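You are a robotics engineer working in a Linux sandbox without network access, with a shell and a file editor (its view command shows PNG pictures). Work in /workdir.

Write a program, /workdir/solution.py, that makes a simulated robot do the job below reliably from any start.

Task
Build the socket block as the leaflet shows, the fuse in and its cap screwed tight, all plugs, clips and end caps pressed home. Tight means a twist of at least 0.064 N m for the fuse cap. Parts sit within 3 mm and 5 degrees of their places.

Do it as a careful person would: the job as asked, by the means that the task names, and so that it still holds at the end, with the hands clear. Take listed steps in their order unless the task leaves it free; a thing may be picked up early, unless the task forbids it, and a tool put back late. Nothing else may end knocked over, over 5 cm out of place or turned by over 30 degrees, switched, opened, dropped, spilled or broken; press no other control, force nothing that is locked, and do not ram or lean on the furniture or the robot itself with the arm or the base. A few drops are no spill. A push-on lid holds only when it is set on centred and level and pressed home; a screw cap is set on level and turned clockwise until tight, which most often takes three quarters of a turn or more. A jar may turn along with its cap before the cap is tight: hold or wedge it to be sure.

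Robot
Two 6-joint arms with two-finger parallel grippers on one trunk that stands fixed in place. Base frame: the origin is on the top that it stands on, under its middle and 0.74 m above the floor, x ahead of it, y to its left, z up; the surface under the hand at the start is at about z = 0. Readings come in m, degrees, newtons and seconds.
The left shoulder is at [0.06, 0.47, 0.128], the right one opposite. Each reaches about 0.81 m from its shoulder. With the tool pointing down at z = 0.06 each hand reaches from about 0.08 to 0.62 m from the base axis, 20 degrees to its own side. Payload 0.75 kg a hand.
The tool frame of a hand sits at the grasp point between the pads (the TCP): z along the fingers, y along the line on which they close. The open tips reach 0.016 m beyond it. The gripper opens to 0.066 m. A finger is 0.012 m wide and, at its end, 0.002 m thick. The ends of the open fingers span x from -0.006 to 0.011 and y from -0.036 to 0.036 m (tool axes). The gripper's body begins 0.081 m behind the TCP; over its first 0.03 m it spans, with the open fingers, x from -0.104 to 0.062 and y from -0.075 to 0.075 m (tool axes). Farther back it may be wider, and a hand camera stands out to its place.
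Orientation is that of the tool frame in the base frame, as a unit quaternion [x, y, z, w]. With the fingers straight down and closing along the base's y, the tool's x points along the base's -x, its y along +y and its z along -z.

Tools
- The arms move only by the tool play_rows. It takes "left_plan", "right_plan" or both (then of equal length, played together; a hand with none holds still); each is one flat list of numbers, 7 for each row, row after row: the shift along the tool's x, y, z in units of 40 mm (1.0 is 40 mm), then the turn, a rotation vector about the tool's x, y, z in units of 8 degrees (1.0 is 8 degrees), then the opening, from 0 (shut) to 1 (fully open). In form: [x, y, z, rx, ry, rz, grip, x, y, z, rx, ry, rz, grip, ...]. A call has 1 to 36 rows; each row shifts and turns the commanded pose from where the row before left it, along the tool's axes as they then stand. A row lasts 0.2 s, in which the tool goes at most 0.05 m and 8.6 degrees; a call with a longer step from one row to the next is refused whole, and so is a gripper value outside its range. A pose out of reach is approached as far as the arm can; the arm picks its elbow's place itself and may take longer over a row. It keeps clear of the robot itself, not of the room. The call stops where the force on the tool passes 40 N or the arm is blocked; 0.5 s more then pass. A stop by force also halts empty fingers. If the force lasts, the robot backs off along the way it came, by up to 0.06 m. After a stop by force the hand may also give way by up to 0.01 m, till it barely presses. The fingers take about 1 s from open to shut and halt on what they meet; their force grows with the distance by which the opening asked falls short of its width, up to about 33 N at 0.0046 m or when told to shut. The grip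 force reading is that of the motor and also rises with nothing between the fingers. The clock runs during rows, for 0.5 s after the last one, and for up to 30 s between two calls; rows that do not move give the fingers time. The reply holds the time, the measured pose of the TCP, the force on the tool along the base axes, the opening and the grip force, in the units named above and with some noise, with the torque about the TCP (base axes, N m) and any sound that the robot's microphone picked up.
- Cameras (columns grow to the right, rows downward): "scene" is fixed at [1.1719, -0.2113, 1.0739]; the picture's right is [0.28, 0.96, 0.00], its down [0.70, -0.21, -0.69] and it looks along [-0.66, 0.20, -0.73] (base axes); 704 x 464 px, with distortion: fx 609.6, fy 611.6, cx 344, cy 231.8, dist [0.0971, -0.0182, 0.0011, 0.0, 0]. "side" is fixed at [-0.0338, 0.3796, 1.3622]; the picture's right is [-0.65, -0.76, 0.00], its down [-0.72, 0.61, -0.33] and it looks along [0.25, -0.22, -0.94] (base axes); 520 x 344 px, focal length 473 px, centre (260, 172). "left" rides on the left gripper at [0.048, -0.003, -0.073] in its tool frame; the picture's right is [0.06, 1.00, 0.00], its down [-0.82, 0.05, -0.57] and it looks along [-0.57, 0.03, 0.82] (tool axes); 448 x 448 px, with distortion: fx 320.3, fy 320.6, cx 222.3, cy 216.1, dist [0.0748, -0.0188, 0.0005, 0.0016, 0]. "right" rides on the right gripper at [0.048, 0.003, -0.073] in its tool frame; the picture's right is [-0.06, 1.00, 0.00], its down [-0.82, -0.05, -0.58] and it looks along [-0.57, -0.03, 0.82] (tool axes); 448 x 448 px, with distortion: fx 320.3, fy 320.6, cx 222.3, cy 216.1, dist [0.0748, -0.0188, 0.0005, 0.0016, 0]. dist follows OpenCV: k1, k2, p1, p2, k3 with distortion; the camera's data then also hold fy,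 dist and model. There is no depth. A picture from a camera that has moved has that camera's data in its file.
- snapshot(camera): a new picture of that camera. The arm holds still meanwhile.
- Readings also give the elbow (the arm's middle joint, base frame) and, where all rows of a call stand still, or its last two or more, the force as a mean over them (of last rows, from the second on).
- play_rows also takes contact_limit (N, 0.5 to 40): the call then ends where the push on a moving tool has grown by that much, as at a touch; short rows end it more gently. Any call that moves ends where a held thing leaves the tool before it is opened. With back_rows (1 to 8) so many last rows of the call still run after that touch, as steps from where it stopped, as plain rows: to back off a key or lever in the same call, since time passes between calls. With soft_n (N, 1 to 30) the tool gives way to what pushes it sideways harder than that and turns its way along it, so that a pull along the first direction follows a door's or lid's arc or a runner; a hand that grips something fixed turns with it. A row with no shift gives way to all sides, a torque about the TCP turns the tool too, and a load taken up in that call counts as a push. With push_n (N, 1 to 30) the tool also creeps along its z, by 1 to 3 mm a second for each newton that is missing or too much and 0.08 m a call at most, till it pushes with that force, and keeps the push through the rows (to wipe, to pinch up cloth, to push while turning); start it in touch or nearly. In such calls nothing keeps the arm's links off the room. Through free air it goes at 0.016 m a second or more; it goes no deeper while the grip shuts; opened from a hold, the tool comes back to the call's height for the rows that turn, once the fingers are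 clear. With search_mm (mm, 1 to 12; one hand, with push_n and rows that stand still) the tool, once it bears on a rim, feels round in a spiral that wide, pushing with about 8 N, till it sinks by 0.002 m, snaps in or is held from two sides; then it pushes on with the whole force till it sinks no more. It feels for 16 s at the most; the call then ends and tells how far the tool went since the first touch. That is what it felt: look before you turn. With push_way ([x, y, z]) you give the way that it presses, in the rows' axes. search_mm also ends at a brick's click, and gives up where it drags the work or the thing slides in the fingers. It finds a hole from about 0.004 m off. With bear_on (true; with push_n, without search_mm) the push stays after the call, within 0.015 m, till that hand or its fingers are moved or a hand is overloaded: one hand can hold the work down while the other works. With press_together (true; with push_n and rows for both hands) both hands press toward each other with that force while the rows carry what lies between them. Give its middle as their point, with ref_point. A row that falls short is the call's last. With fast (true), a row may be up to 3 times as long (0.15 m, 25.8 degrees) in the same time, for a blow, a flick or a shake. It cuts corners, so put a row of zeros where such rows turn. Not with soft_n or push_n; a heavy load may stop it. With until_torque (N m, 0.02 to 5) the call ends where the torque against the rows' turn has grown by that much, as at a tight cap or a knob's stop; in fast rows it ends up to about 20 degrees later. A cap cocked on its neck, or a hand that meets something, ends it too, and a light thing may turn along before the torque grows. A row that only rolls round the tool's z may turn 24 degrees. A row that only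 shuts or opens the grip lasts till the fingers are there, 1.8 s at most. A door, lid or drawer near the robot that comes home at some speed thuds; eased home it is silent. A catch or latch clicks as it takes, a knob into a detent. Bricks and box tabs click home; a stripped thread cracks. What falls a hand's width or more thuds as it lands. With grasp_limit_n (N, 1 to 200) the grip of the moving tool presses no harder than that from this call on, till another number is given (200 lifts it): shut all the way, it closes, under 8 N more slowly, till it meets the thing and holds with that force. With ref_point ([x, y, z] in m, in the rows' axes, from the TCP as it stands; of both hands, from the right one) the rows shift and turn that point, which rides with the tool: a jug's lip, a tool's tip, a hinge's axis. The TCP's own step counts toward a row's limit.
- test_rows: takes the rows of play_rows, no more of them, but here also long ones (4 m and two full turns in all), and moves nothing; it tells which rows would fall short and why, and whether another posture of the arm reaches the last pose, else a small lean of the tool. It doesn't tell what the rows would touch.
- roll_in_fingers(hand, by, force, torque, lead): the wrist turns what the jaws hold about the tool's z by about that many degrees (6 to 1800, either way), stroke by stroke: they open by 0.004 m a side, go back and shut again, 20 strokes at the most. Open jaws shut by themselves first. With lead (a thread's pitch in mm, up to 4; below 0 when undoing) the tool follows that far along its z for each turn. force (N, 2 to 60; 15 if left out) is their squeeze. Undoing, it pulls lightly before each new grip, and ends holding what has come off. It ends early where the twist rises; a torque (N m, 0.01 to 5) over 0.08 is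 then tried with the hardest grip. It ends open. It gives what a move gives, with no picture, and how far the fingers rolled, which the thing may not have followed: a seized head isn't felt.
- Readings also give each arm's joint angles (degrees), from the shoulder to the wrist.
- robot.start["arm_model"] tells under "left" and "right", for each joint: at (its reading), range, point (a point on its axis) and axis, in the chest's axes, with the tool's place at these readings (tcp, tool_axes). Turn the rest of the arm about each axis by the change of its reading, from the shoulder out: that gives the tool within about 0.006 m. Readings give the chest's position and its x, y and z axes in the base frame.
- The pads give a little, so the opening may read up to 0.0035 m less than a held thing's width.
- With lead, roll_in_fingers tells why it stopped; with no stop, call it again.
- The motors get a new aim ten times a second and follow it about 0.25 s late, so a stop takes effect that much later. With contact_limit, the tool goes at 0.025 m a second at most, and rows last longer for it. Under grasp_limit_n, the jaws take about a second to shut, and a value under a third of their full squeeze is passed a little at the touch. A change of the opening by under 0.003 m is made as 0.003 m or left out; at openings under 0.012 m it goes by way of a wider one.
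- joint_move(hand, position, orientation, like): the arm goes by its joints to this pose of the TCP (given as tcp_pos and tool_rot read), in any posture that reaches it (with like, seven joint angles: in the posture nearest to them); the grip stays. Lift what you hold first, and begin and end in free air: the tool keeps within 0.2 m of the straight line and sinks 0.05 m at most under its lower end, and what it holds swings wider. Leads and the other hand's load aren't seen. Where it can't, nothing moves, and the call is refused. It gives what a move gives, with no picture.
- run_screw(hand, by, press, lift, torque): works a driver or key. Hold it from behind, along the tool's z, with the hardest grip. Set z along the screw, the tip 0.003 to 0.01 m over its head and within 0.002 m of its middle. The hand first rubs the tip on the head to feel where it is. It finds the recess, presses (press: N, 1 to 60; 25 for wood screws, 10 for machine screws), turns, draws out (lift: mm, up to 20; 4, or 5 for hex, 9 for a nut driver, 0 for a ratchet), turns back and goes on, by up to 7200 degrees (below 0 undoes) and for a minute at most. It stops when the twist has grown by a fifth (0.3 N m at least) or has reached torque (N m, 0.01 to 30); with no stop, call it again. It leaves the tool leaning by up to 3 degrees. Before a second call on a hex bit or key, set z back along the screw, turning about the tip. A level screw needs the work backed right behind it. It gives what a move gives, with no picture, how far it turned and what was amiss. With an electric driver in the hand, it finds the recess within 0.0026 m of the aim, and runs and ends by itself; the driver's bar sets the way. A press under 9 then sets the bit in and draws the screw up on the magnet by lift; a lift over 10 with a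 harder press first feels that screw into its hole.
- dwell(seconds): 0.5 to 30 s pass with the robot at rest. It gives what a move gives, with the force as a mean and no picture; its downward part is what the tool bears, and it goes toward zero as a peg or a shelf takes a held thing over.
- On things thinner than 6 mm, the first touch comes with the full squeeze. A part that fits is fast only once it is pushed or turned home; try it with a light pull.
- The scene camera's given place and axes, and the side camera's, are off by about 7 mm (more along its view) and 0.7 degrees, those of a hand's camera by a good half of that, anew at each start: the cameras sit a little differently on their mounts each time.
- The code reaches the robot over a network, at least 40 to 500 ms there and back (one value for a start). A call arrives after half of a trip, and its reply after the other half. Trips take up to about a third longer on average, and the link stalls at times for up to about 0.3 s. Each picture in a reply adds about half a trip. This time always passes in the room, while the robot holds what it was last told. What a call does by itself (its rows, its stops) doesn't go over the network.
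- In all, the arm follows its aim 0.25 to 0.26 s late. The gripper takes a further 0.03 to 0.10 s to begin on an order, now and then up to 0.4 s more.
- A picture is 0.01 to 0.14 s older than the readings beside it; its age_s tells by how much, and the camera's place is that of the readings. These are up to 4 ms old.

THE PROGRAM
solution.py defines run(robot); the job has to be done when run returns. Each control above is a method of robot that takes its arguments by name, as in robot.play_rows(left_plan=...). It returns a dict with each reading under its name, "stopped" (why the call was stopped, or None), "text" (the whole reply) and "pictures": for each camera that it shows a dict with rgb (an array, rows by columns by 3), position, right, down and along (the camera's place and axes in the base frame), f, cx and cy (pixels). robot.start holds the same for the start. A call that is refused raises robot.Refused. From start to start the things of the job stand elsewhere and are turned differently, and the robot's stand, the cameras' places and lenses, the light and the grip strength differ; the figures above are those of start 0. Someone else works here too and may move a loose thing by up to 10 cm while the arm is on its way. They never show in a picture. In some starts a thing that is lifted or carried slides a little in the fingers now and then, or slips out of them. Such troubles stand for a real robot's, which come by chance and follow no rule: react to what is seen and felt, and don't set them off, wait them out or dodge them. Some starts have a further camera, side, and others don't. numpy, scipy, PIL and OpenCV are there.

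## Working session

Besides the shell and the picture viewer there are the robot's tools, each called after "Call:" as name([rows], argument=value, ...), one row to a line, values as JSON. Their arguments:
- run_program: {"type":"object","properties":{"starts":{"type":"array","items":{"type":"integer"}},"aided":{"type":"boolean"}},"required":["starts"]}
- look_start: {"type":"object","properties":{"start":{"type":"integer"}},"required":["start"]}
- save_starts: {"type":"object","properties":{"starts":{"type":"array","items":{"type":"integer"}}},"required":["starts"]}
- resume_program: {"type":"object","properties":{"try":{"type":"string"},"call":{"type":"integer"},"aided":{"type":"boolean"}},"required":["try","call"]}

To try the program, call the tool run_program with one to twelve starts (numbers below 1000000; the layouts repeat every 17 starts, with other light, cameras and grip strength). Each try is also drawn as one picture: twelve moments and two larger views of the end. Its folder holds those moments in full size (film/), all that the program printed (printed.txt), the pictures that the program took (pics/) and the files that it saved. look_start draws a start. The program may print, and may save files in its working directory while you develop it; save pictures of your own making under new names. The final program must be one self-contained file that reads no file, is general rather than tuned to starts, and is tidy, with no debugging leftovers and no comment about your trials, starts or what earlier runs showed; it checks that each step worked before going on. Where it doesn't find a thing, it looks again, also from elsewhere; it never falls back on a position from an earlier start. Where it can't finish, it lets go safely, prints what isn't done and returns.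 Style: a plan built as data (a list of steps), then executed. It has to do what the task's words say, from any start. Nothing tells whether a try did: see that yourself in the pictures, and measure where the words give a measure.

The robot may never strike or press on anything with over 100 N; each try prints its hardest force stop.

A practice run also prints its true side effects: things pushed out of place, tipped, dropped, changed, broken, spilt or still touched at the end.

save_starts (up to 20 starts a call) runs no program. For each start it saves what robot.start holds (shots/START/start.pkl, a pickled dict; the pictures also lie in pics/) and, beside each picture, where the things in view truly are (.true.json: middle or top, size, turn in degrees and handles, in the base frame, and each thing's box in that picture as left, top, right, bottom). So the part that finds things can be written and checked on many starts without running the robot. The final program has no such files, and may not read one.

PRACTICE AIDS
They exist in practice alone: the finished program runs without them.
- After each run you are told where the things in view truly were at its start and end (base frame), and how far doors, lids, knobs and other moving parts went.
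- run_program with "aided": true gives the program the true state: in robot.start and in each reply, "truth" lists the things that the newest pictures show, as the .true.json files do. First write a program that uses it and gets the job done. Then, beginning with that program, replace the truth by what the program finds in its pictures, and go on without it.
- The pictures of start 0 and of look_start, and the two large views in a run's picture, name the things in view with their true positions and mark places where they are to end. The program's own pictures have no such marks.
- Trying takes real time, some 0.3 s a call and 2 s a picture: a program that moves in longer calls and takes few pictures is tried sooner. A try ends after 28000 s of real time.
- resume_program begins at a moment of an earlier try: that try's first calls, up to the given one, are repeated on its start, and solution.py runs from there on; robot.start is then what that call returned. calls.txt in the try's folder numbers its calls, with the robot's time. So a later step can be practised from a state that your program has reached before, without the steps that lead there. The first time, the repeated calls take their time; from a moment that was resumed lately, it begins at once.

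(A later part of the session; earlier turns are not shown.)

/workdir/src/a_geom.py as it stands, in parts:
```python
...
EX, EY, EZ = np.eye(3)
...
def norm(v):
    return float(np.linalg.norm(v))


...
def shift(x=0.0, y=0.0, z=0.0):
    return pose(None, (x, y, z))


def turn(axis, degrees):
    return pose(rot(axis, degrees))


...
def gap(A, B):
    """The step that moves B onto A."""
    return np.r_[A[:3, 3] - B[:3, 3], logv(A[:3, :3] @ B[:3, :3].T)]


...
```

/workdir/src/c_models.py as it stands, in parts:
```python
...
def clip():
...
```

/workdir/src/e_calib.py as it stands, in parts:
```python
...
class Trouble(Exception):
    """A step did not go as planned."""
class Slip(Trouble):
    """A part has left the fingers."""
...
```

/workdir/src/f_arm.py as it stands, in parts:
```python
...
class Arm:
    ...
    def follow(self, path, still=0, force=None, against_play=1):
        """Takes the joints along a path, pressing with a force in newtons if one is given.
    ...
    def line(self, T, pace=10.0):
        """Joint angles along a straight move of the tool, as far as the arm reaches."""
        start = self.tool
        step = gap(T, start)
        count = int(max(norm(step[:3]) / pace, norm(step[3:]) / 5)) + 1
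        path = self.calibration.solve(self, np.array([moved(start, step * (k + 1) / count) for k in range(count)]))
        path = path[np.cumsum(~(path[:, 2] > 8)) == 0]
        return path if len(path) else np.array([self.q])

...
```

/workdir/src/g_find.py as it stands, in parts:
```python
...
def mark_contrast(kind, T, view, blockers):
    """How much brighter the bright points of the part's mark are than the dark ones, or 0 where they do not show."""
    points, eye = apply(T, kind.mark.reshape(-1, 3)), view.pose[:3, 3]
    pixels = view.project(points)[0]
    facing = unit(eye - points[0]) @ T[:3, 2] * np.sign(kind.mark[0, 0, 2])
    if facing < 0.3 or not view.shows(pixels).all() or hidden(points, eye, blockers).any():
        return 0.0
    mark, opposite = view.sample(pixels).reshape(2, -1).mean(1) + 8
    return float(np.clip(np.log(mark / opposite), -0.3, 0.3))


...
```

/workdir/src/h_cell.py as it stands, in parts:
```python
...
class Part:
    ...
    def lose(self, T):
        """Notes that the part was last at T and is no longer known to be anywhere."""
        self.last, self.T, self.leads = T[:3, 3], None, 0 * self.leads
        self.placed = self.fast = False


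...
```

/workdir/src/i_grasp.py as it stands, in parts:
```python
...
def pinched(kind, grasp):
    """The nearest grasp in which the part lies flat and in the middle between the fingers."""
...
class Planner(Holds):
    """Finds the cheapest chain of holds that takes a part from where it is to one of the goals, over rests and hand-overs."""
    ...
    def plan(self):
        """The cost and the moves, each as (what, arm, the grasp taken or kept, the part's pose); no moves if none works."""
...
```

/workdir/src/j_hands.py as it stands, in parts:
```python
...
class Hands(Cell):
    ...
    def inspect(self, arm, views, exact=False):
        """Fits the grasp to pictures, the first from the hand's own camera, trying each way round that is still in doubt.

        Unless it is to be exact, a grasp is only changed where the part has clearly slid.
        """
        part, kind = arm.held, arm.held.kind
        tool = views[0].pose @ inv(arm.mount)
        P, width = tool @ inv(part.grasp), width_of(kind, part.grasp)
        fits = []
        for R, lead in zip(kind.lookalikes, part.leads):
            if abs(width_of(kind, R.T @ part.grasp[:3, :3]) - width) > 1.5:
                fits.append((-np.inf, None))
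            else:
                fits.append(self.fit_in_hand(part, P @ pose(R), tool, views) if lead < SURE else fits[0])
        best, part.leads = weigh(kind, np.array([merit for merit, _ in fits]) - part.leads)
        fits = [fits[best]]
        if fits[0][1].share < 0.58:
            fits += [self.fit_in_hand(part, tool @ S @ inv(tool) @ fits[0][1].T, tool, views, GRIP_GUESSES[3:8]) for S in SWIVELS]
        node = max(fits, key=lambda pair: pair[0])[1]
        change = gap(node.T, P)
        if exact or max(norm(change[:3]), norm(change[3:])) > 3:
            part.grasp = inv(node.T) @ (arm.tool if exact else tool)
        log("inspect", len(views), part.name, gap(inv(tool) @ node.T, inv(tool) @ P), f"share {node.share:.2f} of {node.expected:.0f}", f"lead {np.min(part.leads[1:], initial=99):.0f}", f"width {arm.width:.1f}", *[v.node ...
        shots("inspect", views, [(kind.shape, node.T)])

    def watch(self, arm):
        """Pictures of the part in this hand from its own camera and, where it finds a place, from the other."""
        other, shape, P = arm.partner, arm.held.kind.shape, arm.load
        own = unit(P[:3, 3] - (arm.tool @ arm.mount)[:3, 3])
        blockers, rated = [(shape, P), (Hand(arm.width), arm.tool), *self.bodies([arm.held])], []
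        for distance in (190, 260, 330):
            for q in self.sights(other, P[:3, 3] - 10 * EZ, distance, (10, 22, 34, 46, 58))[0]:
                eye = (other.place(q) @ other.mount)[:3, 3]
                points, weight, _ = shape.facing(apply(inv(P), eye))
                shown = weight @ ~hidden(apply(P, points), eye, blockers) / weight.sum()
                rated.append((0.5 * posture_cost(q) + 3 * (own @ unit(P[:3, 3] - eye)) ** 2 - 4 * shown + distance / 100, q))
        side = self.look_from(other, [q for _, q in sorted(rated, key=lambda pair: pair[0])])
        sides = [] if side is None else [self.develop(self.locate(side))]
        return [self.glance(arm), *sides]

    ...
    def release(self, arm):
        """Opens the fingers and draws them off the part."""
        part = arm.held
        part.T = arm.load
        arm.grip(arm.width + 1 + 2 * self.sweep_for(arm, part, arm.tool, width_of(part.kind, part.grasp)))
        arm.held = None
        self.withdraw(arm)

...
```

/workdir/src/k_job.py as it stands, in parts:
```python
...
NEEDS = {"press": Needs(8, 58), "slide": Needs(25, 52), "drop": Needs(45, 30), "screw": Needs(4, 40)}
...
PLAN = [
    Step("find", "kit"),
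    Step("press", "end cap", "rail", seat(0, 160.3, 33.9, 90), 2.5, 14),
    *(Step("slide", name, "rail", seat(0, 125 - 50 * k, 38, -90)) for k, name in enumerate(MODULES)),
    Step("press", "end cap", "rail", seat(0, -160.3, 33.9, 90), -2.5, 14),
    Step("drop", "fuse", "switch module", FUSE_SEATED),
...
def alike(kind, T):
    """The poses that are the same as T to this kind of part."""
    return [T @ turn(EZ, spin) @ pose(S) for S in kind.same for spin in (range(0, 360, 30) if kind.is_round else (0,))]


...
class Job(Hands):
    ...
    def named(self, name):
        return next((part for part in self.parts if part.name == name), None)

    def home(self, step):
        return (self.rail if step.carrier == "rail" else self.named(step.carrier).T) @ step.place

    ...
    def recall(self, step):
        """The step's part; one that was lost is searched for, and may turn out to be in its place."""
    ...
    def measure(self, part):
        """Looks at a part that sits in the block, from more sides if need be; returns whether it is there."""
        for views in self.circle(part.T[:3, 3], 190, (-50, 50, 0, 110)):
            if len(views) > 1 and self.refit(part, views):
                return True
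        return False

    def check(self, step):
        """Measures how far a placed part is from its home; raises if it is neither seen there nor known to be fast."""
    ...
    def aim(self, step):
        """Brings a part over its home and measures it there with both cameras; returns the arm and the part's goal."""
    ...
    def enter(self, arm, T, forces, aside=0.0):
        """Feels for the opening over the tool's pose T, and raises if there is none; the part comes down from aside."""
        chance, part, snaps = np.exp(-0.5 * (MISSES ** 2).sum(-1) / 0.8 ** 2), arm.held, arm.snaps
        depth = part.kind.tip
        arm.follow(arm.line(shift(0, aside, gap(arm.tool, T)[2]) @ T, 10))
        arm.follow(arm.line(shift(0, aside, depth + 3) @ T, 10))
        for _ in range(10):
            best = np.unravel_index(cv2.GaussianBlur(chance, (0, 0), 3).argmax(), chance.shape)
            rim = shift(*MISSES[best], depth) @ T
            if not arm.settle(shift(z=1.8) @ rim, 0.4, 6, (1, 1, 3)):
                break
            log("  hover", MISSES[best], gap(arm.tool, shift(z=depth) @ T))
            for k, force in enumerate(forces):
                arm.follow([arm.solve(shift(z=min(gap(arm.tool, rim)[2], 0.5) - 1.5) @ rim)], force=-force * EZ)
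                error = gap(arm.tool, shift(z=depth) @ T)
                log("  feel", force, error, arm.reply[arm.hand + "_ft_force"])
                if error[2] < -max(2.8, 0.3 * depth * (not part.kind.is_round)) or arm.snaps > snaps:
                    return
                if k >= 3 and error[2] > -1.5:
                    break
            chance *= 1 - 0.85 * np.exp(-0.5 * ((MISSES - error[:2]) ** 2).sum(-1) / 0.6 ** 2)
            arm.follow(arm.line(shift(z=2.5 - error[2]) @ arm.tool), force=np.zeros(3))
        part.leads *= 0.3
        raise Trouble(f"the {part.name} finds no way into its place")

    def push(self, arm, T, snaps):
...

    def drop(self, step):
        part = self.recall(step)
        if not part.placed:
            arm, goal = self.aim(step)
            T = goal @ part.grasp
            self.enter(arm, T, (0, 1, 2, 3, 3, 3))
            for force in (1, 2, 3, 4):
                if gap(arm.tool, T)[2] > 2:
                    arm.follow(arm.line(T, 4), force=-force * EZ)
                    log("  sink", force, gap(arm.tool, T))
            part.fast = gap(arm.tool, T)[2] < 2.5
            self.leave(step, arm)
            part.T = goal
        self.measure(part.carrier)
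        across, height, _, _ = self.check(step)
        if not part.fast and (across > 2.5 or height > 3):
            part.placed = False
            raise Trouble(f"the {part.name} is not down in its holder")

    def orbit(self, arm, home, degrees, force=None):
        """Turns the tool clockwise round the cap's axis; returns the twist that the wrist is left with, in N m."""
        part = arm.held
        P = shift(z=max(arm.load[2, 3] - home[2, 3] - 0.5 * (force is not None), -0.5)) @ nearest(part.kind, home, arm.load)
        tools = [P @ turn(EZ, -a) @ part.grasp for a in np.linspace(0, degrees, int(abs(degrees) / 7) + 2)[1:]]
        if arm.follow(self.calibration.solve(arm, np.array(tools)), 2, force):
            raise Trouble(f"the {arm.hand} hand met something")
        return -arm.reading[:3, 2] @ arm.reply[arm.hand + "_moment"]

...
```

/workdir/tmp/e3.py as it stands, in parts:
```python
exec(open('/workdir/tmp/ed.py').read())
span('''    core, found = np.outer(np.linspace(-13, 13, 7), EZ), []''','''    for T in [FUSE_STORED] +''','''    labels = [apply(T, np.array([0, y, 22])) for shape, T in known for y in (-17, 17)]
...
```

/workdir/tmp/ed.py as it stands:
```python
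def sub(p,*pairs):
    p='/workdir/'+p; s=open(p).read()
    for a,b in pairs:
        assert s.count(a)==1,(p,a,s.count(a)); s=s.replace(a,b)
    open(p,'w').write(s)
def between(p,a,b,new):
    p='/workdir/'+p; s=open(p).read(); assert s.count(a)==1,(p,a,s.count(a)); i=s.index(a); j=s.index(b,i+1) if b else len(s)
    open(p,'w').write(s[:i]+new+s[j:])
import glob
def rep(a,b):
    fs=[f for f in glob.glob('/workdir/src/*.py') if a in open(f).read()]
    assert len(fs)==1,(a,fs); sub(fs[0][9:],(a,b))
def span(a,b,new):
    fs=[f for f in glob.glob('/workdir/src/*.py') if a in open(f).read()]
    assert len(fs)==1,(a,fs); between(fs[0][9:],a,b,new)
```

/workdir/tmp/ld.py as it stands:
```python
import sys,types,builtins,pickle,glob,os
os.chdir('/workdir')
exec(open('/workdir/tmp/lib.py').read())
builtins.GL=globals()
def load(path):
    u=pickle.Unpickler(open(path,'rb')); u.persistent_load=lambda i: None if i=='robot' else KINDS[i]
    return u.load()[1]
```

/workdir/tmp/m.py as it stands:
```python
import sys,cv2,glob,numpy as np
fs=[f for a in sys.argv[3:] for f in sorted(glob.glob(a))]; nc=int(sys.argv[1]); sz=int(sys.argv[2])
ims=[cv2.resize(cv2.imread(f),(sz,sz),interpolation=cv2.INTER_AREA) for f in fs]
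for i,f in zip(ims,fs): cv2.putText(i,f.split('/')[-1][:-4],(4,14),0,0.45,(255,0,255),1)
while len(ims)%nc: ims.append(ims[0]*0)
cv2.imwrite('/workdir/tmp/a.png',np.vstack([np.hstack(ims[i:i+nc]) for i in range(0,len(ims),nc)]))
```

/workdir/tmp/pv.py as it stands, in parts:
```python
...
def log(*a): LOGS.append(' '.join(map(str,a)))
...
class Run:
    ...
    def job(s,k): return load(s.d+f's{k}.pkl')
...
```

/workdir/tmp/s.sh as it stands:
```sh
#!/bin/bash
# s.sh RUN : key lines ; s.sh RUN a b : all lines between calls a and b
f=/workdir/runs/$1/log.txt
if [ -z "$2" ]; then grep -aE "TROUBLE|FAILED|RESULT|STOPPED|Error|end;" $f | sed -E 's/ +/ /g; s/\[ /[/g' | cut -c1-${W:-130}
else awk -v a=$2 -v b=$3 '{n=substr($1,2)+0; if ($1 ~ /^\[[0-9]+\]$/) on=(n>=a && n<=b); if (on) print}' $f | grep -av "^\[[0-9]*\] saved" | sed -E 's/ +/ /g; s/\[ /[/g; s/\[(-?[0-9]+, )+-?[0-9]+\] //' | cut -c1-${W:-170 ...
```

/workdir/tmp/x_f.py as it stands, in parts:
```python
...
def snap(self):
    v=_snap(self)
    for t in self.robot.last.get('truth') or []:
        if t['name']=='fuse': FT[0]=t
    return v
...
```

View /workdir/tmp/a.png

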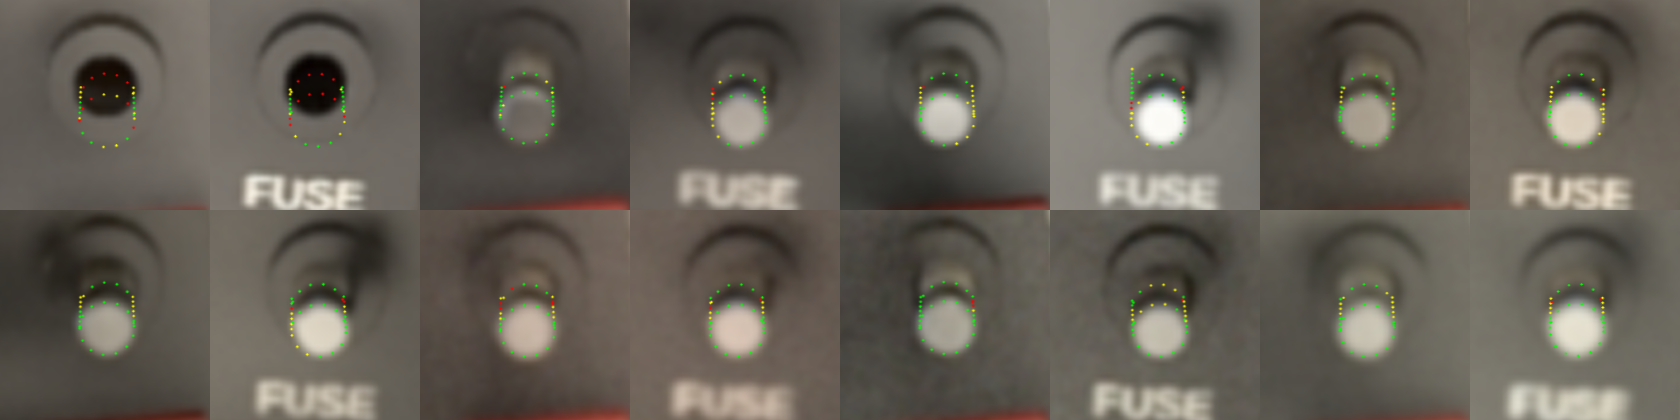

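```bash
cd /workdir && cat src/i_grasp.py; sed -n 89,135p src/c_models.py; sed -n 178,186p src/c_models.py
```

```text
# ---------------------------------------------------------------- grasps and regrasps

TIP, PAD_MIDDLE = 16.0, 3.0
PAD = shift(PAD_MIDDLE, 0, 8)
NARROW, SHALLOW = 2.5, 6.5
# The tool's tilt that costs as much as half a hand-over, and the elbow's bend below which a pose costs more.
Needs = collections.namedtuple("Needs", "lean bend")
CASUAL = Needs(60, 0)


def room_of(tools, widths, sweep, solids, table=True):
    """The clearance of the gripper at each of the poses."""
    out = np.empty(len(tools))
    for width in np.unique(widths):
        points, pad = gripper_skin(float(width), min(sweep, (OPEN - width) / 2))
        chosen = widths == width
        out[chosen] = (clearance(apply(tools[chosen], points), solids, 12, table) - pad).min(-1)
    return out


@functools.lru_cache(maxsize=None)
def grasps_of(kind):
    """The ways to hold a kind of part: the tool's poses in its frame, the widths, and the costs."""
    rows = []
    for k in kind.jaws:
        i, j = (k + 1) % 3, (k + 2) % 3
        middle, width = kind.span(k)
        for angle, flip in itertools.product(range(0, 360, 15), (1, -1)):
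            along = np.cos(np.radians(angle)) * np.eye(3)[i] + np.sin(np.radians(angle)) * np.eye(3)[j]
            R = axes(along, flip * np.eye(3)[k])
            length, breadth = (1 / np.abs(R[:, n] / kind.half).max() for n in (2, 0))
            square = angle % 90 == 0
            depths = {length + 3, length + 6} if k == 2 else {min(d, max(2 * length - 3.5, length + 2)) for d in (10, 17, 25)[:3 - kind.stands]}
            depths |= {SHALLOW} if square and k < 2 and length > 12 else set()
            for depth, aside in itertools.product(depths, (0, breadth - 5.5, 5.5 - breadth) if square and breadth > 8.5 and k < 2 else (0,)):
                place = middle + (depth - length - TIP) * along + (aside - PAD_MIDDLE) * R[:, 0]
                cost = 0.1 * max(0, 17 - depth) + 0.04 * abs(aside) + 0.2 * (not square) + 0.15 * max(0, width / 2 - 25)
                cost += (k == 2) + 3 * (depth == SHALLOW and length > 12)
                rows += [(turn(EZ, spin) @ pose(R, place), width, cost) for spin in (range(0, 180, 30) if kind.is_round else (0,))]
    T, width, cost = (np.array(column) for column in zip(*rows))
    keep = room_of(T, width + 1.2, 0.0, kind.shape.solids, False) > 0.3
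    return T[keep], width[keep], cost[keep]


@functools.lru_cache(maxsize=None)
def slanting_grasps_of(kind):
    """The same for fingers that meet the part at a slant, so that it turns between them as they shut."""
    T, _, cost = grasps_of(kind)
    slants = np.array([-26, -13, 13, 26])
    T = np.concatenate([T @ PAD @ turn(EX, slant) @ inv(PAD) for slant in slants])
    width, cost = np.ceil([gape(kind, grasp) for grasp in T]), (cost + np.abs(slants[:, None]) / 13).ravel()
    keep = width < OPEN - 2 * NARROW
    return T[keep], width[keep], cost[keep]


def gape(kind, grasp):
    """The opening in which the part just fits between the fingers."""
    x, y, z = apply(inv(grasp), kind.skin).T
    return max(width_of(kind, grasp), 2 * np.abs(y[(np.abs(x - PAD_MIDDLE) < 6 + 0.3 * (TIP - z)) & (z < TIP)]).max(initial=0))


def pinched(kind, grasp):
    """The nearest grasp in which the part lies flat and in the middle between the fingers."""
    P = inv(grasp)
    if kind.is_round:
        P = P @ turn(EZ, heading(P[1, :3]))
    k = np.abs(P[1, :3]).argmax()
    normal = P[:3, k] * np.sign(P[1, k])
    R, middle = rotv(unit(np.cross(normal, EY)) * angle_between(normal, EY)) @ P[:3, :3], kind.span(k)[0]
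    return inv(pose(R, apply(P, middle) * (1, 0, 1) - R @ middle))


def width_of(kind, grasp):
    return kind.span(np.abs(grasp[:3, 1]).argmax())[1]


def posture_cost(q):
    """Grows towards the stretched and the folded arm, the straight wrist and the ends of the rolls; infinite out of reach."""
    cost = (np.maximum(35 - q[..., 2], 0) / 20) ** 2 + (np.maximum(q[..., 2] - 128, 0) / 8) ** 2 + (np.maximum(40 - q[..., 4], 0) / 20) ** 2
    return np.nan_to_num(cost + (q[..., 3] / 110) ** 2 + (q[..., 5] / 200) ** 4, nan=np.inf)


def strain(q, needs):
    """The cost of working with a stretched arm."""
    return (np.nan_to_num(np.maximum(needs.bend - q[..., 2], 0)) / 7) ** 2


@functools.lru_cache(maxsize=None)
def meeting_places():
    turns = Rotation.random(2500, random_state=0).as_matrix()
    return np.array([pose(R, (260 + 40 * (k % 3), 50 * (k // 3 % 3 - 1), 190 + 50 * (k // 9 % 2))) for k, R in enumerate(turns)])


def meeting(cell, holder, grasp, approach):
    """A pose in the air for a held part at which the other arm can take these poses in the part's frame."""
    places, other = cell.calibration.base @ meeting_places(), holder.partner
    own, others = holder.solve(places @ grasp), [other.solve(places @ T) for T in approach]
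    cost = posture_cost(own) + posture_cost(holder.solve(places @ grasp @ shift(z=-50))) + sum(posture_cost(q) for q in others)
    solids = cell.obstacles()
    for k in np.argsort(cost)[:25]:
        if np.isfinite(cost[k]) and all(np.abs(q[k] - others[0][k]).max() < 60 for q in others):
            tools = places[k] @ np.array([grasp, *approach])
            links = holder.solids(own[k])[-2:]
            if (room_of(tools, np.full(len(tools), OPEN), 0.0, solids) > 4.9).all() and \
                    (room_of(tools[1:], np.full(len(approach), OPEN), 0.0, links) > 4.9).all():
                return places[k]
    return None


def resting_places(cell, part):
    """Poses on the table between the arms in which the part lies still."""
    kind, base, solids = part.kind, cell.calibration.base, cell.obstacles(but=[part])
    ups = [EZ] if kind.stands else [EZ, -EZ] if kind.is_round else [EX, -EX, EY, -EY, -EZ]
    found = []
    for up, (x, level), aside in itertools.product(ups, ((-74, BOARD_TOP), (-155, 0)), (0, -45, 45)):
        height = np.abs(up) @ kind.half
        if height < 1.9 * np.sort(kind.half * (1 - np.abs(up)))[1]:
            poses = np.array([pose(rot(EZ, yaw) @ axes(up, (1, 1, 1) if kind.is_round else np.roll(up, 1)).T,
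                                   (x, base[1, 3] + aside, level + height)) for yaw in range(0, 1 if kind.is_round else 360, 30)])
            room = clearance(apply(poses, kind.skin), solids[1:], table=False).min(-1)
            if not (aside and any(norm(T[:3, 3] - (x, base[1, 3], level + height)) < 1 for T in found)):
                found += list(poses[room > 4])
    return found


class Holds:
    """What it costs to hold a part at its stations, which are its goals, the places to rest it, and the place where it lies.

    A hold is an arm and a grasp. The costs are hopeful until a station has been checked for collisions.
    later is a pose to which the part is slid from its goal.
    """

    def __init__(self, cell, part, grasps, goals, needs, later=None, rests=()):
        self.cell, self.part, self.later = cell, part, later
        self.T, self.width, self.cost = grasps
        self.holder = cell.holder(part)
        if self.holder:
            self.T, self.cost = np.r_[self.T, [part.grasp]], np.r_[self.cost, 0]
            self.width = np.r_[self.width, width_of(part.kind, part.grasp)]
        for failed in part.failures:
            self.cost = self.cost + 3 * (np.linalg.norm(self.T[:, :3, 1:3] - failed[:3, 1:3], axis=(1, 2)) < 0.2)
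        self.solids = cell.obstacles(but=[part])
        self.stations = np.array([*goals, *rests] + ([] if self.holder else [part.T]))
        self.goals, self.rests = slice(len(goals)), slice(len(goals), len(goals) + len(rests))
        self.costs = np.array([self.hope(T, needs if k < len(goals) else CASUAL) for k, T in enumerate(self.stations)])
        self.checked = np.zeros(len(self.stations), bool)

    def hope(self, T, needs):
        """The cost of each hold at a station if nothing is in the way."""
        tools = T @ self.T
        tilt = np.degrees(np.arccos(np.clip(-tools[:, 2, 2], -1, 1)))
        hull = np.concatenate([solid.points for solid in make_gripper(20.0)])
        open_ = np.flatnonzero((tilt < 62) & (apply(tools, hull)[..., 2].min(1) > 0.5))
        costs = np.full((2, len(tools)), np.inf, np.float32)
        tools = tools[open_]
        off_centre = np.linalg.norm((tools @ PAD)[:, :2, 3] - T[:2, 3], axis=1)
        for arm in self.cell.arms:
            q = arm.solve(np.array([tools, shift(z=self.part.kind.tip + 25) @ tools, tools @ shift(z=-35)]))
            jump = np.where(np.abs(q - q[0]).max((0, 2)) < 45, 0, np.inf)
            unfit = strain(q[0], needs) + 2 * (tilt[open_] / needs.lean) ** 2 + 2 * off_centre / needs.lean
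            costs[arm.index, open_] = posture_cost(q).max(0) + jump + self.cost[open_] + unfit
        return costs

    def check(self, k):
        open_ = np.flatnonzero(np.isfinite(self.costs[k]).any(0))
        room = room_of(self.stations[k] @ self.T[open_], self.width[open_], NARROW, self.solids)
        if self.later is not None and k < self.goals.stop:
            room = np.minimum(room, room_of(self.later @ self.T[open_], self.width[open_], NARROW, self.solids) - 3.5)
        self.costs[k][:, open_] += np.select([room > 0.3, room > -1.5], [0.8 * np.maximum(3 - room, 0), 10 - 4 * room], np.inf)
        self.checked[k] = True

    def direct(self):
        """The cost, the arm and the grasp of the best single hold from where the part rests to the first goal."""
        for k in (0, len(self.stations) - 1):
            self.check(k)
        costs = self.costs[0] + self.costs[-1]
        a, g = np.unravel_index(costs.argmin(), costs.shape)
        return costs[a, g], self.cell.arms[a], self.T[g]


class Planner(Holds):
    """Finds the cheapest chain of holds that takes a part from where it is to one of the goals, over rests and hand-overs."""
    RELAY, HANDOVER = 3.0, 4.0

    def __init__(self, cell, part, goals, needs, later=None):
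        super().__init__(cell, part, grasps_of(part.kind), goals, needs, later, resting_places(cell, part))
        abreast, facing = (np.float32(self.T[:, :3, k] @ self.T[:, :3, k].T) for k in (1, 2))
        cost = self.cost.astype(np.float32)
        self.passes = np.array([np.where(facing < 0.3, self.HANDOVER + 0.8 * facing ** 2 + 0.6 * abreast ** 2 + cost[:, None] + cost, np.inf)] * 2)
        self.compared = np.zeros(len(self.T), bool)

    def compare(self, g):
        """Checks which grasps leave room for the fingers of this one."""
        open_ = np.flatnonzero(np.isfinite(self.passes[:, g]).any(0) & ~self.compared)
        if len(open_):
            hand = make_gripper(self.width[g], min(NARROW + 1, (OPEN - self.width[g]) / 2))
            room = room_of(inv(self.T[g]) @ self.T[open_], self.width[open_], NARROW + 1, hand, False)
            extra = np.where(room > 2.0, 0.7 * np.maximum(5.5 - room, 0), np.inf)
            self.passes[:, g, open_] += extra
            self.passes[:, open_, g] += extra
        self.compared[g] = True

    def chain(self):
        """The cheapest chain at the costs known so far: its cost, and its moves as (what, arm, grasp, station or grasp)."""
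        levels, rests = [self.costs[self.goals].min(0)], self.costs[self.rests]
        for _ in range(3):
            onward = (rests + levels[-1]).min((1, 2), initial=np.inf)
            by_table = (rests + onward[:, None, None]).min(0, initial=np.inf) + self.RELAY
            levels.append(np.minimum.reduce([levels[-1], by_table, (self.passes + levels[-1][::-1, None, :]).min(2)]))
        if self.holder:
            a, g = self.holder.index, len(self.T) - 1
            total, moves = levels[-1][a, g], []
        else:
            a, g = np.unravel_index((self.costs[-1] + levels[-1]).argmin(), levels[-1].shape)
            total, moves = self.costs[-1, a, g] + levels[-1][a, g], [("pick", a, g, len(self.stations) - 1)]
        for n in (2, 1, 0):
            if np.isfinite(total) and levels[n + 1][a, g] < levels[n][a, g]:
                passing = self.passes[a, g] + levels[n][1 - a]
                if passing.min() <= levels[n + 1][a, g]:
                    moves.append(("pass", a, g, passing.argmin()))
                    a, g = 1 - a, passing.argmin()
                else:
                    r = self.rests.start + (rests[:, a, g] + (rests + levels[n]).min((1, 2))).argmin()
                    moves.append(("put", a, g, r))
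                    a, g = np.unravel_index((self.costs[r] + levels[n]).argmin(), levels[n].shape)
                    moves.append(("pick", a, g, r))
        return total, moves + [("fit", a, g, self.costs[self.goals, a, g].argmin())]

    def plan(self):
        """The cost and the moves, each as (what, arm, the grasp taken or kept, the part's pose); no moves if none works."""
        if not self.holder:
            self.check(len(self.stations) - 1)
        for _ in range(600):
            total, moves = self.chain()
            if not np.isfinite(total):
                break
            stations = {k for what, _, _, k in moves if what != "pass" and not self.checked[k]}
            pairs = [(g, k) for what, _, g, k in moves if what == "pass" and not (self.compared[g] or self.compared[k])]
            for k in stations:
                self.check(k)
            for g, k in pairs:
                self.compare(g if moves[0][2] == g else k)
            if stations or pairs:
                continue
            out = []
            for what, a, g, k in moves:
                arm = self.cell.arms[a]
                place = meeting(self.cell, arm, self.T[g], [self.T[k], self.T[k] @ shift(z=-60)]) if what == "pass" else self.stations[k]
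                if place is None:
                    self.passes[a, g, k] = np.inf
                    break
                out.append((what, arm, self.T[k if what == "pass" else g], place))
            else:
                return total, out
        return np.inf, []
CUBE_TURNS = [R for R in (np.eye(3)[list(order)] * signs for order in itertools.permutations(range(3))
                          for signs in itertools.product((1, -1), repeat=3)) if np.linalg.det(R) > 0]
HALF_TURN = rot(EZ, 180)


class Kind:
    """A sort of part. Its frame lies in the middle of its body, with z up as it stands in the finished block.

    half: half sizes of the body. same: turns that change nothing. tip: the length of what goes into its seat.
    mark: bright and dark points on its top or bottom. jaws: the axes along which it can be pinched.
    """

    def __init__(self, colour, half, shape, same=(), tip=0.0, is_round=False, stands=False, mark=None, jaws=(0, 1)):
        self.colour, self.half, self.shape, self.tip, self.is_round = colour, np.array(half, float), shape.done(), tip, is_round
        self.same, self.stands, self.mark, self.jaws = [np.eye(3), *same], stands, mark, (0,) if is_round else jaws
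        self.skin = np.concatenate([solid.skin(5) for solid in self.shape.solids])
        self.hull = (Shape().rod(0, 0, -half[2], half[2], half[0]) if is_round else Shape().box(-self.half, self.half, 1.5)).done()
        self.lookalikes = []
        for R in CUBE_TURNS:
            if np.abs(np.abs(R) @ self.half - self.half).max() < 5 and not any(self.agree(R, S) for S in self.lookalikes):
                self.lookalikes.append(R)

    def span(self, axis):
        """The middle and the width of what the fingers hold when they close along an axis."""
        tip = self.tip * (axis == 2)
        return -EZ * tip / 2, 2 * self.half[axis] + tip

    def agree(self, A, B, tolerance=40):
        """Whether two orientations are the same to this part."""
        if self.is_round:
            return any(angle_between(A[:3, :3] @ S[:, 2], B[:3, 2]) < tolerance for S in self.same)
        return any(norm(logv(A[:3, :3] @ S @ B[:3, :3].T)) < tolerance for S in self.same)


def lopsided(points):
    """The mark of a part that is brighter at these points than opposite them."""
    return np.array([points, points @ HALF_TURN])


def module(colour, dress):
    shape = Shape().box((-24.7, -20.8, -10), (24.7, 20.8, 20), foot=0).box((-24.5, -24.8, -20), (24.5, 24.8, -10), foot=0.5)
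    label = np.array([(x, y, 20) for x in range(-14, 15, 2) for y in (-17.5, -16)], float)
    return Kind(colour, (24.7, 20.8, 20), dress(shape), stands=True, mark=lopsided(label * (1, -1, 1) if colour == "white" else label))


def outlet_top(shape):
    return shape.rect(-7.9, -0.4, -7.6, -5, 20).rect(-7.9, -0.4, 5, 7.6, 20).circle(7.85, 0, 20, 2.9)


def fuse_cap():
    shape = Shape(1.5).rod(0, 0, -9.2, 9.2, 10.45).circle(0, 0, -9.2, 7.4, -EZ)
    mouth = np.array([[rot(EZ, a) @ (radius, 0, -9.2) for a in range(0, 360, 45)] for radius in (9, 3)])
    return Kind("black", (10.45, 10.45, 9.2), shape, tip=10.0, is_round=True, mark=mouth)


KINDS = {
```

```bash
cd /workdir && cat > tmp/t8.py <<'E'
exec(open('/workdir/tmp/pv.py').read())
r=Run('027_start29'); job=r.job(8); part=job.named('fuse cap'); step=PLAN[10]
print(part.T, part.leads)
goals=alike(part.kind,job.home(step))
T0=part.T
for flip in (0,180):
    part.T=T0@turn(EX,flip); job.arms[1].held=job.arms[0].held=None
    cost,moves=Planner(job,part,goals,NEEDS['screw']).plan()
    print(cost,[(m[0],m[1].hand) for m in moves])
    for m in moves[:2]: print(m[2][:3,3],m[2][:3,2],m[2][:3,1])
    arm,G=moves[0][1],moves[0][2]; arm.held=part; part.T=None
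    for d in ((0,0,0),(1,0,0),(-1,0,0),(0,0,1),(0,0,-1),(2,0,0),(-2,0,0),(0,0,2)):
        part.grasp=pinched(part.kind,G@shift(*d)); pl=Planner(job,part,goals,NEEDS['screw']); c,mv=pl.plan()
        print(d,round(c,1),[m[0] for m in mv],np.isfinite(pl.passes[1,-1]).sum(), end=' | ')
    print()
E
OMP_NUM_THREADS=1 python3 tmp/t8.py 2>&1 | sed -E 's/ +/ /g'; R=runs/027_start29; python3 tmp/m.py 4 400 $R/v0825* $R/v0831* $R/v0866* $R/v0868*
```

```text
[[ -0.05 -0.14 0.99 235.92]
 [ -0.27 -0.95 -0.15 -310.25]
 [ 0.96 -0.27 0.01 10.39]
 [ 0. 0. 0. 1. ]] [0. 0. 0. 0. 0. 0.]
9.760867 [('pick', 'right'), ('pass', 'right'), ('fit', 'left')]
[17.02 -0. -1.46] [-0.97 0. 0.26] [-0. -1. 0.]
[ 0. -3. 15.2] [ 0. -0. -1.] [1. 0. 0.]
(0, 0, 0) 7.6 ['pass', 'fit'] 2 | (1, 0, 0) 7.6 ['pass', 'fit'] 2 | (-1, 0, 0) inf [] 0 | (0, 0, 1) 7.8 ['pass', 'fit'] 2 | (0, 0, -1) 7.6 ['pass', 'fit'] 6 | (2, 0, 0) 7.6 ['pass', 'fit'] 4 | (-2, 0, 0) inf [] 0 | (0, 0, 2) inf [] 0 | 
9.496269 [('pick', 'right'), ('pass', 'right'), ('fit', 'left')]
[16.45 -0. -6.7 ] [-1. 0. 0.] [0. 1. 0.]
[ 0. -3. 15.2] [ 0. -0. -1.] [1. 0. 0.]
(0, 0, 0) 7.5 ['pass', 'fit'] 3 | (1, 0, 0) 7.5 ['pass', 'fit'] 2 | (-1, 0, 0) 7.5 ['pass', 'fit'] 6 | (0, 0, 1) 7.5 ['pass', 'fit'] 2 | (0, 0, -1) 7.5 ['pass', 'fit'] 6 | (2, 0, 0) inf [] 0 | (-2, 0, 0) 7.5 ['pass', 'fit'] 8 | (0, 0, 2) 7.5 ['pass', 'fit'] 2 | 
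```

View /workdir/tmp/a.png

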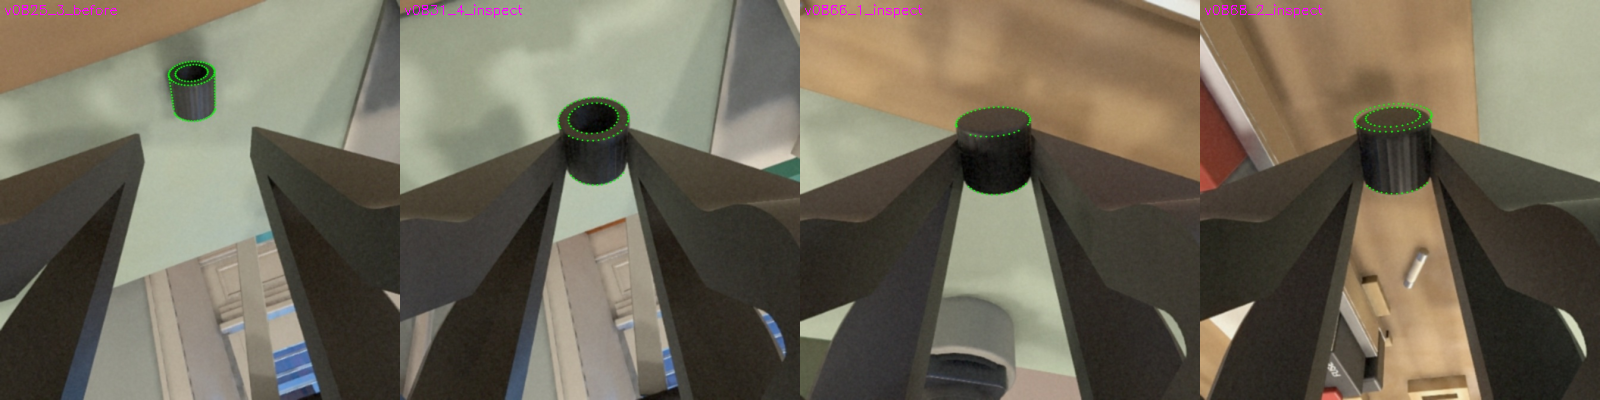

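```bash
cd /workdir && python3 - <<'E'
exec(open('/workdir/tmp/ed.py').read())
rep('''            extra = np.where(room > 2.0, 0.7 * np.maximum(5.5 - room, 0), np.inf)
''','''            extra = np.select([room > 2, room > 0], [0.7 * np.maximum(5.5 - room, 0), 10 - 2 * room], np.inf)
''')
rep('''    return float(np.clip(np.log(mark / opposite), -0.3, 0.3))
''','''    return float(np.clip(np.log(mark / opposite) - 0.15 * kind.is_round, -0.3, 0.3))
''')
rep('''        step = gap(T, start)
        count = int(max(norm(step[:3]) / pace''','''        step = gap(T, start)
        if norm(step[3:]) > 30:
            raise Trouble(f"the {self.hand} hand is not turned as it should be")
        count = int(max(norm(step[:3]) / pace''')
span('''    def drop(self, step):''','''    def orbit(self''','''    def drop(self, step):
        part = self.recall(step)
        if not part.placed:
            arm, goal = self.aim(step)
            T = goal @ part.grasp
            self.enter(arm, T, (0, 1, 2, 3, 3, 3))
            for height, force in itertools.product((12, 0), (1, 2, 3, None)):
                error = gap(arm.tool, shift(z=height) @ T)
                log("  sink", force, error)
                if norm(error[:2]) > 2.5 or force is None and error[2] > 2.5:
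                    raise Trouble(f"the {part.name} does not go in")
                if force and error[2] > 2:
                    arm.follow(arm.line(shift(z=height) @ T, 4), force=-force * EZ)
            part.placed = True
            self.release(arm)
            part.T = goal
        self.measure(part.carrier)
        across, height, _, _ = self.check(step)
        if across > 3 or abs(height) > 3:
            part.lose(part.T)
            raise Trouble(f"the {part.name} is not down in its holder")
        part.fast = True

''')
rep('''            arm.follow(arm.line(shift(z=2.5 - error[2]) @ arm.tool), force=np.zeros(3))
        part.leads *= 0.3
''','''            arm.follow(arm.line(shift(z=2.5 - error[2]) @ arm.tool), force=np.zeros(3))
            self.check_grasp(arm)
        part.leads *= 0.3
''')
rep('''    def watch(self, arm):
''','''    def check_grasp(self, arm):
        """Raises if the hand's camera shows that the part has slid in the fingers."""
        part, grasp, view = arm.held, arm.held.grasp, arm.snap()
        view.pose = arm.tool @ arm.mount
        self.inspect(arm, [view])
        if part.grasp is not grasp:
            raise Slip(f"the {part.name} has slid in the {arm.hand} hand")

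    def watch(self, arm):
''')
rep('''f"width {arm.width:.1f}", *[v.node for v in views])''','''f"width {arm.width:.1f}", *[getattr(v, "node", "") for v in views])''')
E
grep -n "class Slip" -A3 src/a_geom.py; W=150 tmp/s.sh 027_start34 640 810 | grep -v "confirm\|inspect" | cut -c1-140 | head -70
```

```text
[644] plan data module 1.2 [('pick', 'right', 0), ('fit', 'right', 0)]
[647] before grasp data module [0.15 0.28 -0.04 -0.23 0.82 0.13] <fill 0.67 edges 0.86/196 q 2.38 lead 0> <cam 0.47/292 ok 0.9>
[652] at grasp data module [0.39 0.46 1.42 0. 0.07 -0.02] sweep 7.0 width 56.0
[653] closed 41.0 of 41.6 [0.39 0.56 1.73 0. 0.07 -0.03]
[655] plan data module 1.2 [('fit', 'right', 0)]
[661] lowered data module [-0.19 -0.5 -0.17 -0.08 0.02 -0.31]
[665] regrasp <fill 0.48 edges 0.50/244 q 1.47 lead 0> [0.35 -0. 0.74 -0. -0.19 0. ] width 41.0 rail [-1.6 1.05 -0.3 ] bend 91
[670] on pad 0.0 [-0.08 -3.04 0.1 0.19 0.08 0.25]
[671] slide to -169.1 0.0 0.5 [1.52 -6.15 0.24 -0.87 0.25 0.68] [-9.8, -20.2, 5.7]
[672] slide to -179.1 1.5 0.5 [1.49 -2.68 0.13 -0.23 0.16 -0.09] [5.3, 9.3, 0.5]
[677] on pad 0.8 [0.53 -3.63 -0.19 0.12 -0.01 -0.24]
[678] slide to -169.1 0.8 0.5 [0.34 -6.25 0.27 -1.02 0.23 0.19] [-10.3, -20.2, 5.2]
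[679] slide to -179.1 1.1 0.5 [1.47 -1.76 0.03 -0.14 0.07 -0.08] [6.6, 9.9, -0.4]
[684] on pad -0.8 [-0.45 -4.04 -0.18 0.04 0.07 -0.07]
[685] slide to -169.1 -0.8 0.5 [-0.17 -5.95 0.15 -0.86 0.24 0.2 ] [-9.2, -18.5, 5.4]
[686] slide to -179.1 -1.0 0.5 [1.63 -2.28 -0.14 -0.38 0.14 -0.09] [7.3, 10.1, -0.5]
[691] on pad -1.2 [-1.05 -3.03 0.03 0.04 0.07 0.09]
[692] slide to -169.1 -1.2 0.5 [0.36 -5.96 0.28 -1.11 0.31 0.51] [-9.2, -19.8, 4.8]
[693] slide to -179.1 -0.9 0.5 [0.82 -2.54 0.07 -0.29 -0.1 0.08] [7.1, 10.2, -1.8]
[695] on pad 1.2 [1.53 -3.13 0.01 0.12 -0.01 0. ]
[696] slide to -169.1 1.2 0.5 [0.54 -5.74 0.27 -1.03 0.24 0.51] [-10.0, -19.8, 5.8]
[697] slide to -179.1 1.7 0.5 [0.86 -1.12 -0.06 -0.05 -0.17 -0.08] [6.6, 10.5, -0.8]
[699] on pad 0.8 [0.24 -3.51 -0.17 0.13 -0.17 -0.07]
[700] slide to -169.1 0.8 0.5 [-0.3 -6.06 0.12 -0.79 0.33 0.36] [-9.0, -18.9, 4.6]
[701] slide to -179.1 0.5 0.5 [0.26 -1.94 0.05 -0.13 -0.09 -0.08] [6.7, 9.7, -0.5]
[706] on pad -1.6 [-0.76 -3.42 -0.29 0.12 -0. 0.17]
[707] slide to -169.1 -1.6 0.5 [1.08 -5.75 0.3 -1.18 0.23 0.67] [-10.5, -21.5, 5.9]
[708] slide to -179.1 -0.5 0.5 [0.64 -1.41 0.07 -0.12 -0.26 -0.07] [6.5, 10.2, -0.2]
[710] on pad 1.0 [1.34 -3.46 -0.18 -0.05 0.15 -0.08]
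[711] slide to -169.1 1.0 0.5 [0.66 -5.64 0.29 -1.19 0.23 0.5 ] [-9.3, -20.2, 4.7]
[712] slide to -179.1 1.6 0.5 [0.49 -0.62 0.1 -0.45 -0.12 0.06] [7.1, 10.4, -1.7]
[717] on pad -1.6 [-2.73 -3.93 0.03 0.04 0.07 0.09]
[718] slide to -169.1 -1.6 0.5 [-0.26 -5.98 0.34 -0.95 0.48 0.36] [-5.8, -15.6, 6.6]
[719] slide to -179.1 -2.0 0.5 [-0.98 -2.04 0.29 -0.28 -0.11 0.25] [6.1, 11.1, -1.2]
[723] on pad -1.6 [-1.35 -2.61 -0.16 0.05 -0.11 -0.24]
[724] slide to -169.1 -1.6 0.5 [0.03 -6.05 0.35 -0.85 0.24 0.2 ] [-8.3, -21.0, 6.0]
[725] slide to -179.1 -1.6 0.5 [-0.5 -1.34 -0.06 -0.03 -0.02 -0.31] [6.6, 9.0, -1.0]
[727] TROUBLE Trouble("the data module does not go under the rail's lips") 
[733] plan data module 1.2 [('pick', 'right', 0), ('fit', 'right', 0)]
[735] before grasp data module [0.01 0.47 -0.02 0.04 0.08 -0.27] <fill 0.60 edges 0.75/189 q 2.09 lead 0> <cam 0.81/326 ok 1.2>
[738] at grasp data module [0.29 -0.55 -0.05 0.1 -0.27 0.1 ] sweep 7.0 width 56.0
[739] closed 41.0 of 41.6 [0.22 -0.56 1.27 0.1 -0.28 0.09]
[741] plan data module 1.2 [('fit', 'right', 0)]
[745] lowered data module [0.71 0.07 0.22 0.09 0.05 0.11]
[749] regrasp <fill 0.50 edges 0.43/246 q 1.36 lead 0> [0.63 0. 1.01 0. 0.28 -0. ] width 41.0 rail [-1.35 1.2 -0.19] bend 91
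[752] on pad 0.0 [0.2 -3.16 -0.35 0.14 0.05 0.14]
[753] slide to -169.1 0.0 0.5 [-0.25 -5.86 0.13 -1.08 0.2 0.57] [-8.2, -19.9, 4.2]
[754] slide to -179.1 -0.3 0.5 [0.93 -0.45 -0.09 -0.18 -0.14 -0.19] [6.0, 10.4, -1.0]
[756] on pad -0.6 [-0.99 -2.83 -0.23 0.15 -0.13 -0.18]
[757] slide to -169.1 -0.6 0.5 [0.27 -5.87 -0.05 -0.59 0.23 0.1 ] [-9.8, -19.2, 6.7]
[758] slide to -179.1 -0.4 0.5 [-0.33 -2.27 -0.19 -0.26 -0.05 -0.18] [6.8, 9.6, 0.1]
[761] on pad 0.8 [1.3 -3.27 -0.15 0.05 0.13 0.14]
[762] slide to -169.1 0.8 0.5 [-0.31 -5.83 -0.01 -0.67 -0.02 0.42] [-8.8, -17.6, 4.4]
[763] slide to -179.1 0.5 0.5 [0.43 -1.05 -0.09 -0.18 -0.13 0.14] [6.7, 9.9, -0.8]
[769] on pad -0.2 [0.06 -2.98 -0.29 0.3 0.22 -0.18]
[770] slide to -169.1 -0.2 0.5 [-0.11 -5.97 -0.02 -0.75 0.22 0.1 ] [-8.5, -18.3, 5.0]
[771] slide to -179.1 -0.4 0.5 [0.92 -2.81 -0.03 -0.2 0.21 -0.1 ] [5.6, 9.9, 0.1]
[775] on pad 0.8 [1.51 -4.16 -0.34 0.06 -0.03 -0.02]
[776] slide to -169.1 0.8 0.5 [0.74 -5.57 -0.08 -1.17 0.28 0.56] [-9.1, -22.0, 5.6]
[777] slide to -179.1 1.5 0.5 [0.26 -0.35 -0.09 -0.19 -0.13 0.13] [5.3, 10.0, -0.3]
[779] on pad -0.6 [-1.56 -4.17 -0.42 -0.1 0.11 -0.02]
[780] slide to -169.1 -0.6 0.5 [-1.39 -5.81 -0.03 -0.92 0.53 0.09] [-7.8, -19.2, 3.4]
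[781] slide to -179.1 -2.1 0.5 [0.65 -2.18 0.02 -0.34 0.02 -0.19] [6.0, 10.2, -1.5]
[784] on pad -0.6 [-0.8 -3.56 -0.45 0.14 0.05 -0.01]
[785] slide to -169.1 -0.6 0.5 [0.02 -5.57 -0.09 -1. 0.28 0.41] [-9.3, -18.9, 5.4]
[786] slide to -179.1 -0.6 0.5 [0.6 -1.76 -0.09 -0.18 -0.13 -0.02] [5.0, 7.5, -3.0]
[790] on pad 0.6 [0.94 -3.53 -0.4 -0.1 -0.21 0.14]
[791] slide to -169.1 0.6 0.5 [0.01 -5.77 0.1 -0.92 0.21 0.41] [-7.8, -19.3, 5.8]
[792] slide to -179.1 0.6 0.5 [0.9 -1.66 -0.18 -0.35 -0.13 0.13] [6.9, 9.0, 0.5]
[798] on pad 0.4 [0.25 -4.06 -0.31 -0.19 0.03 0.13]
```

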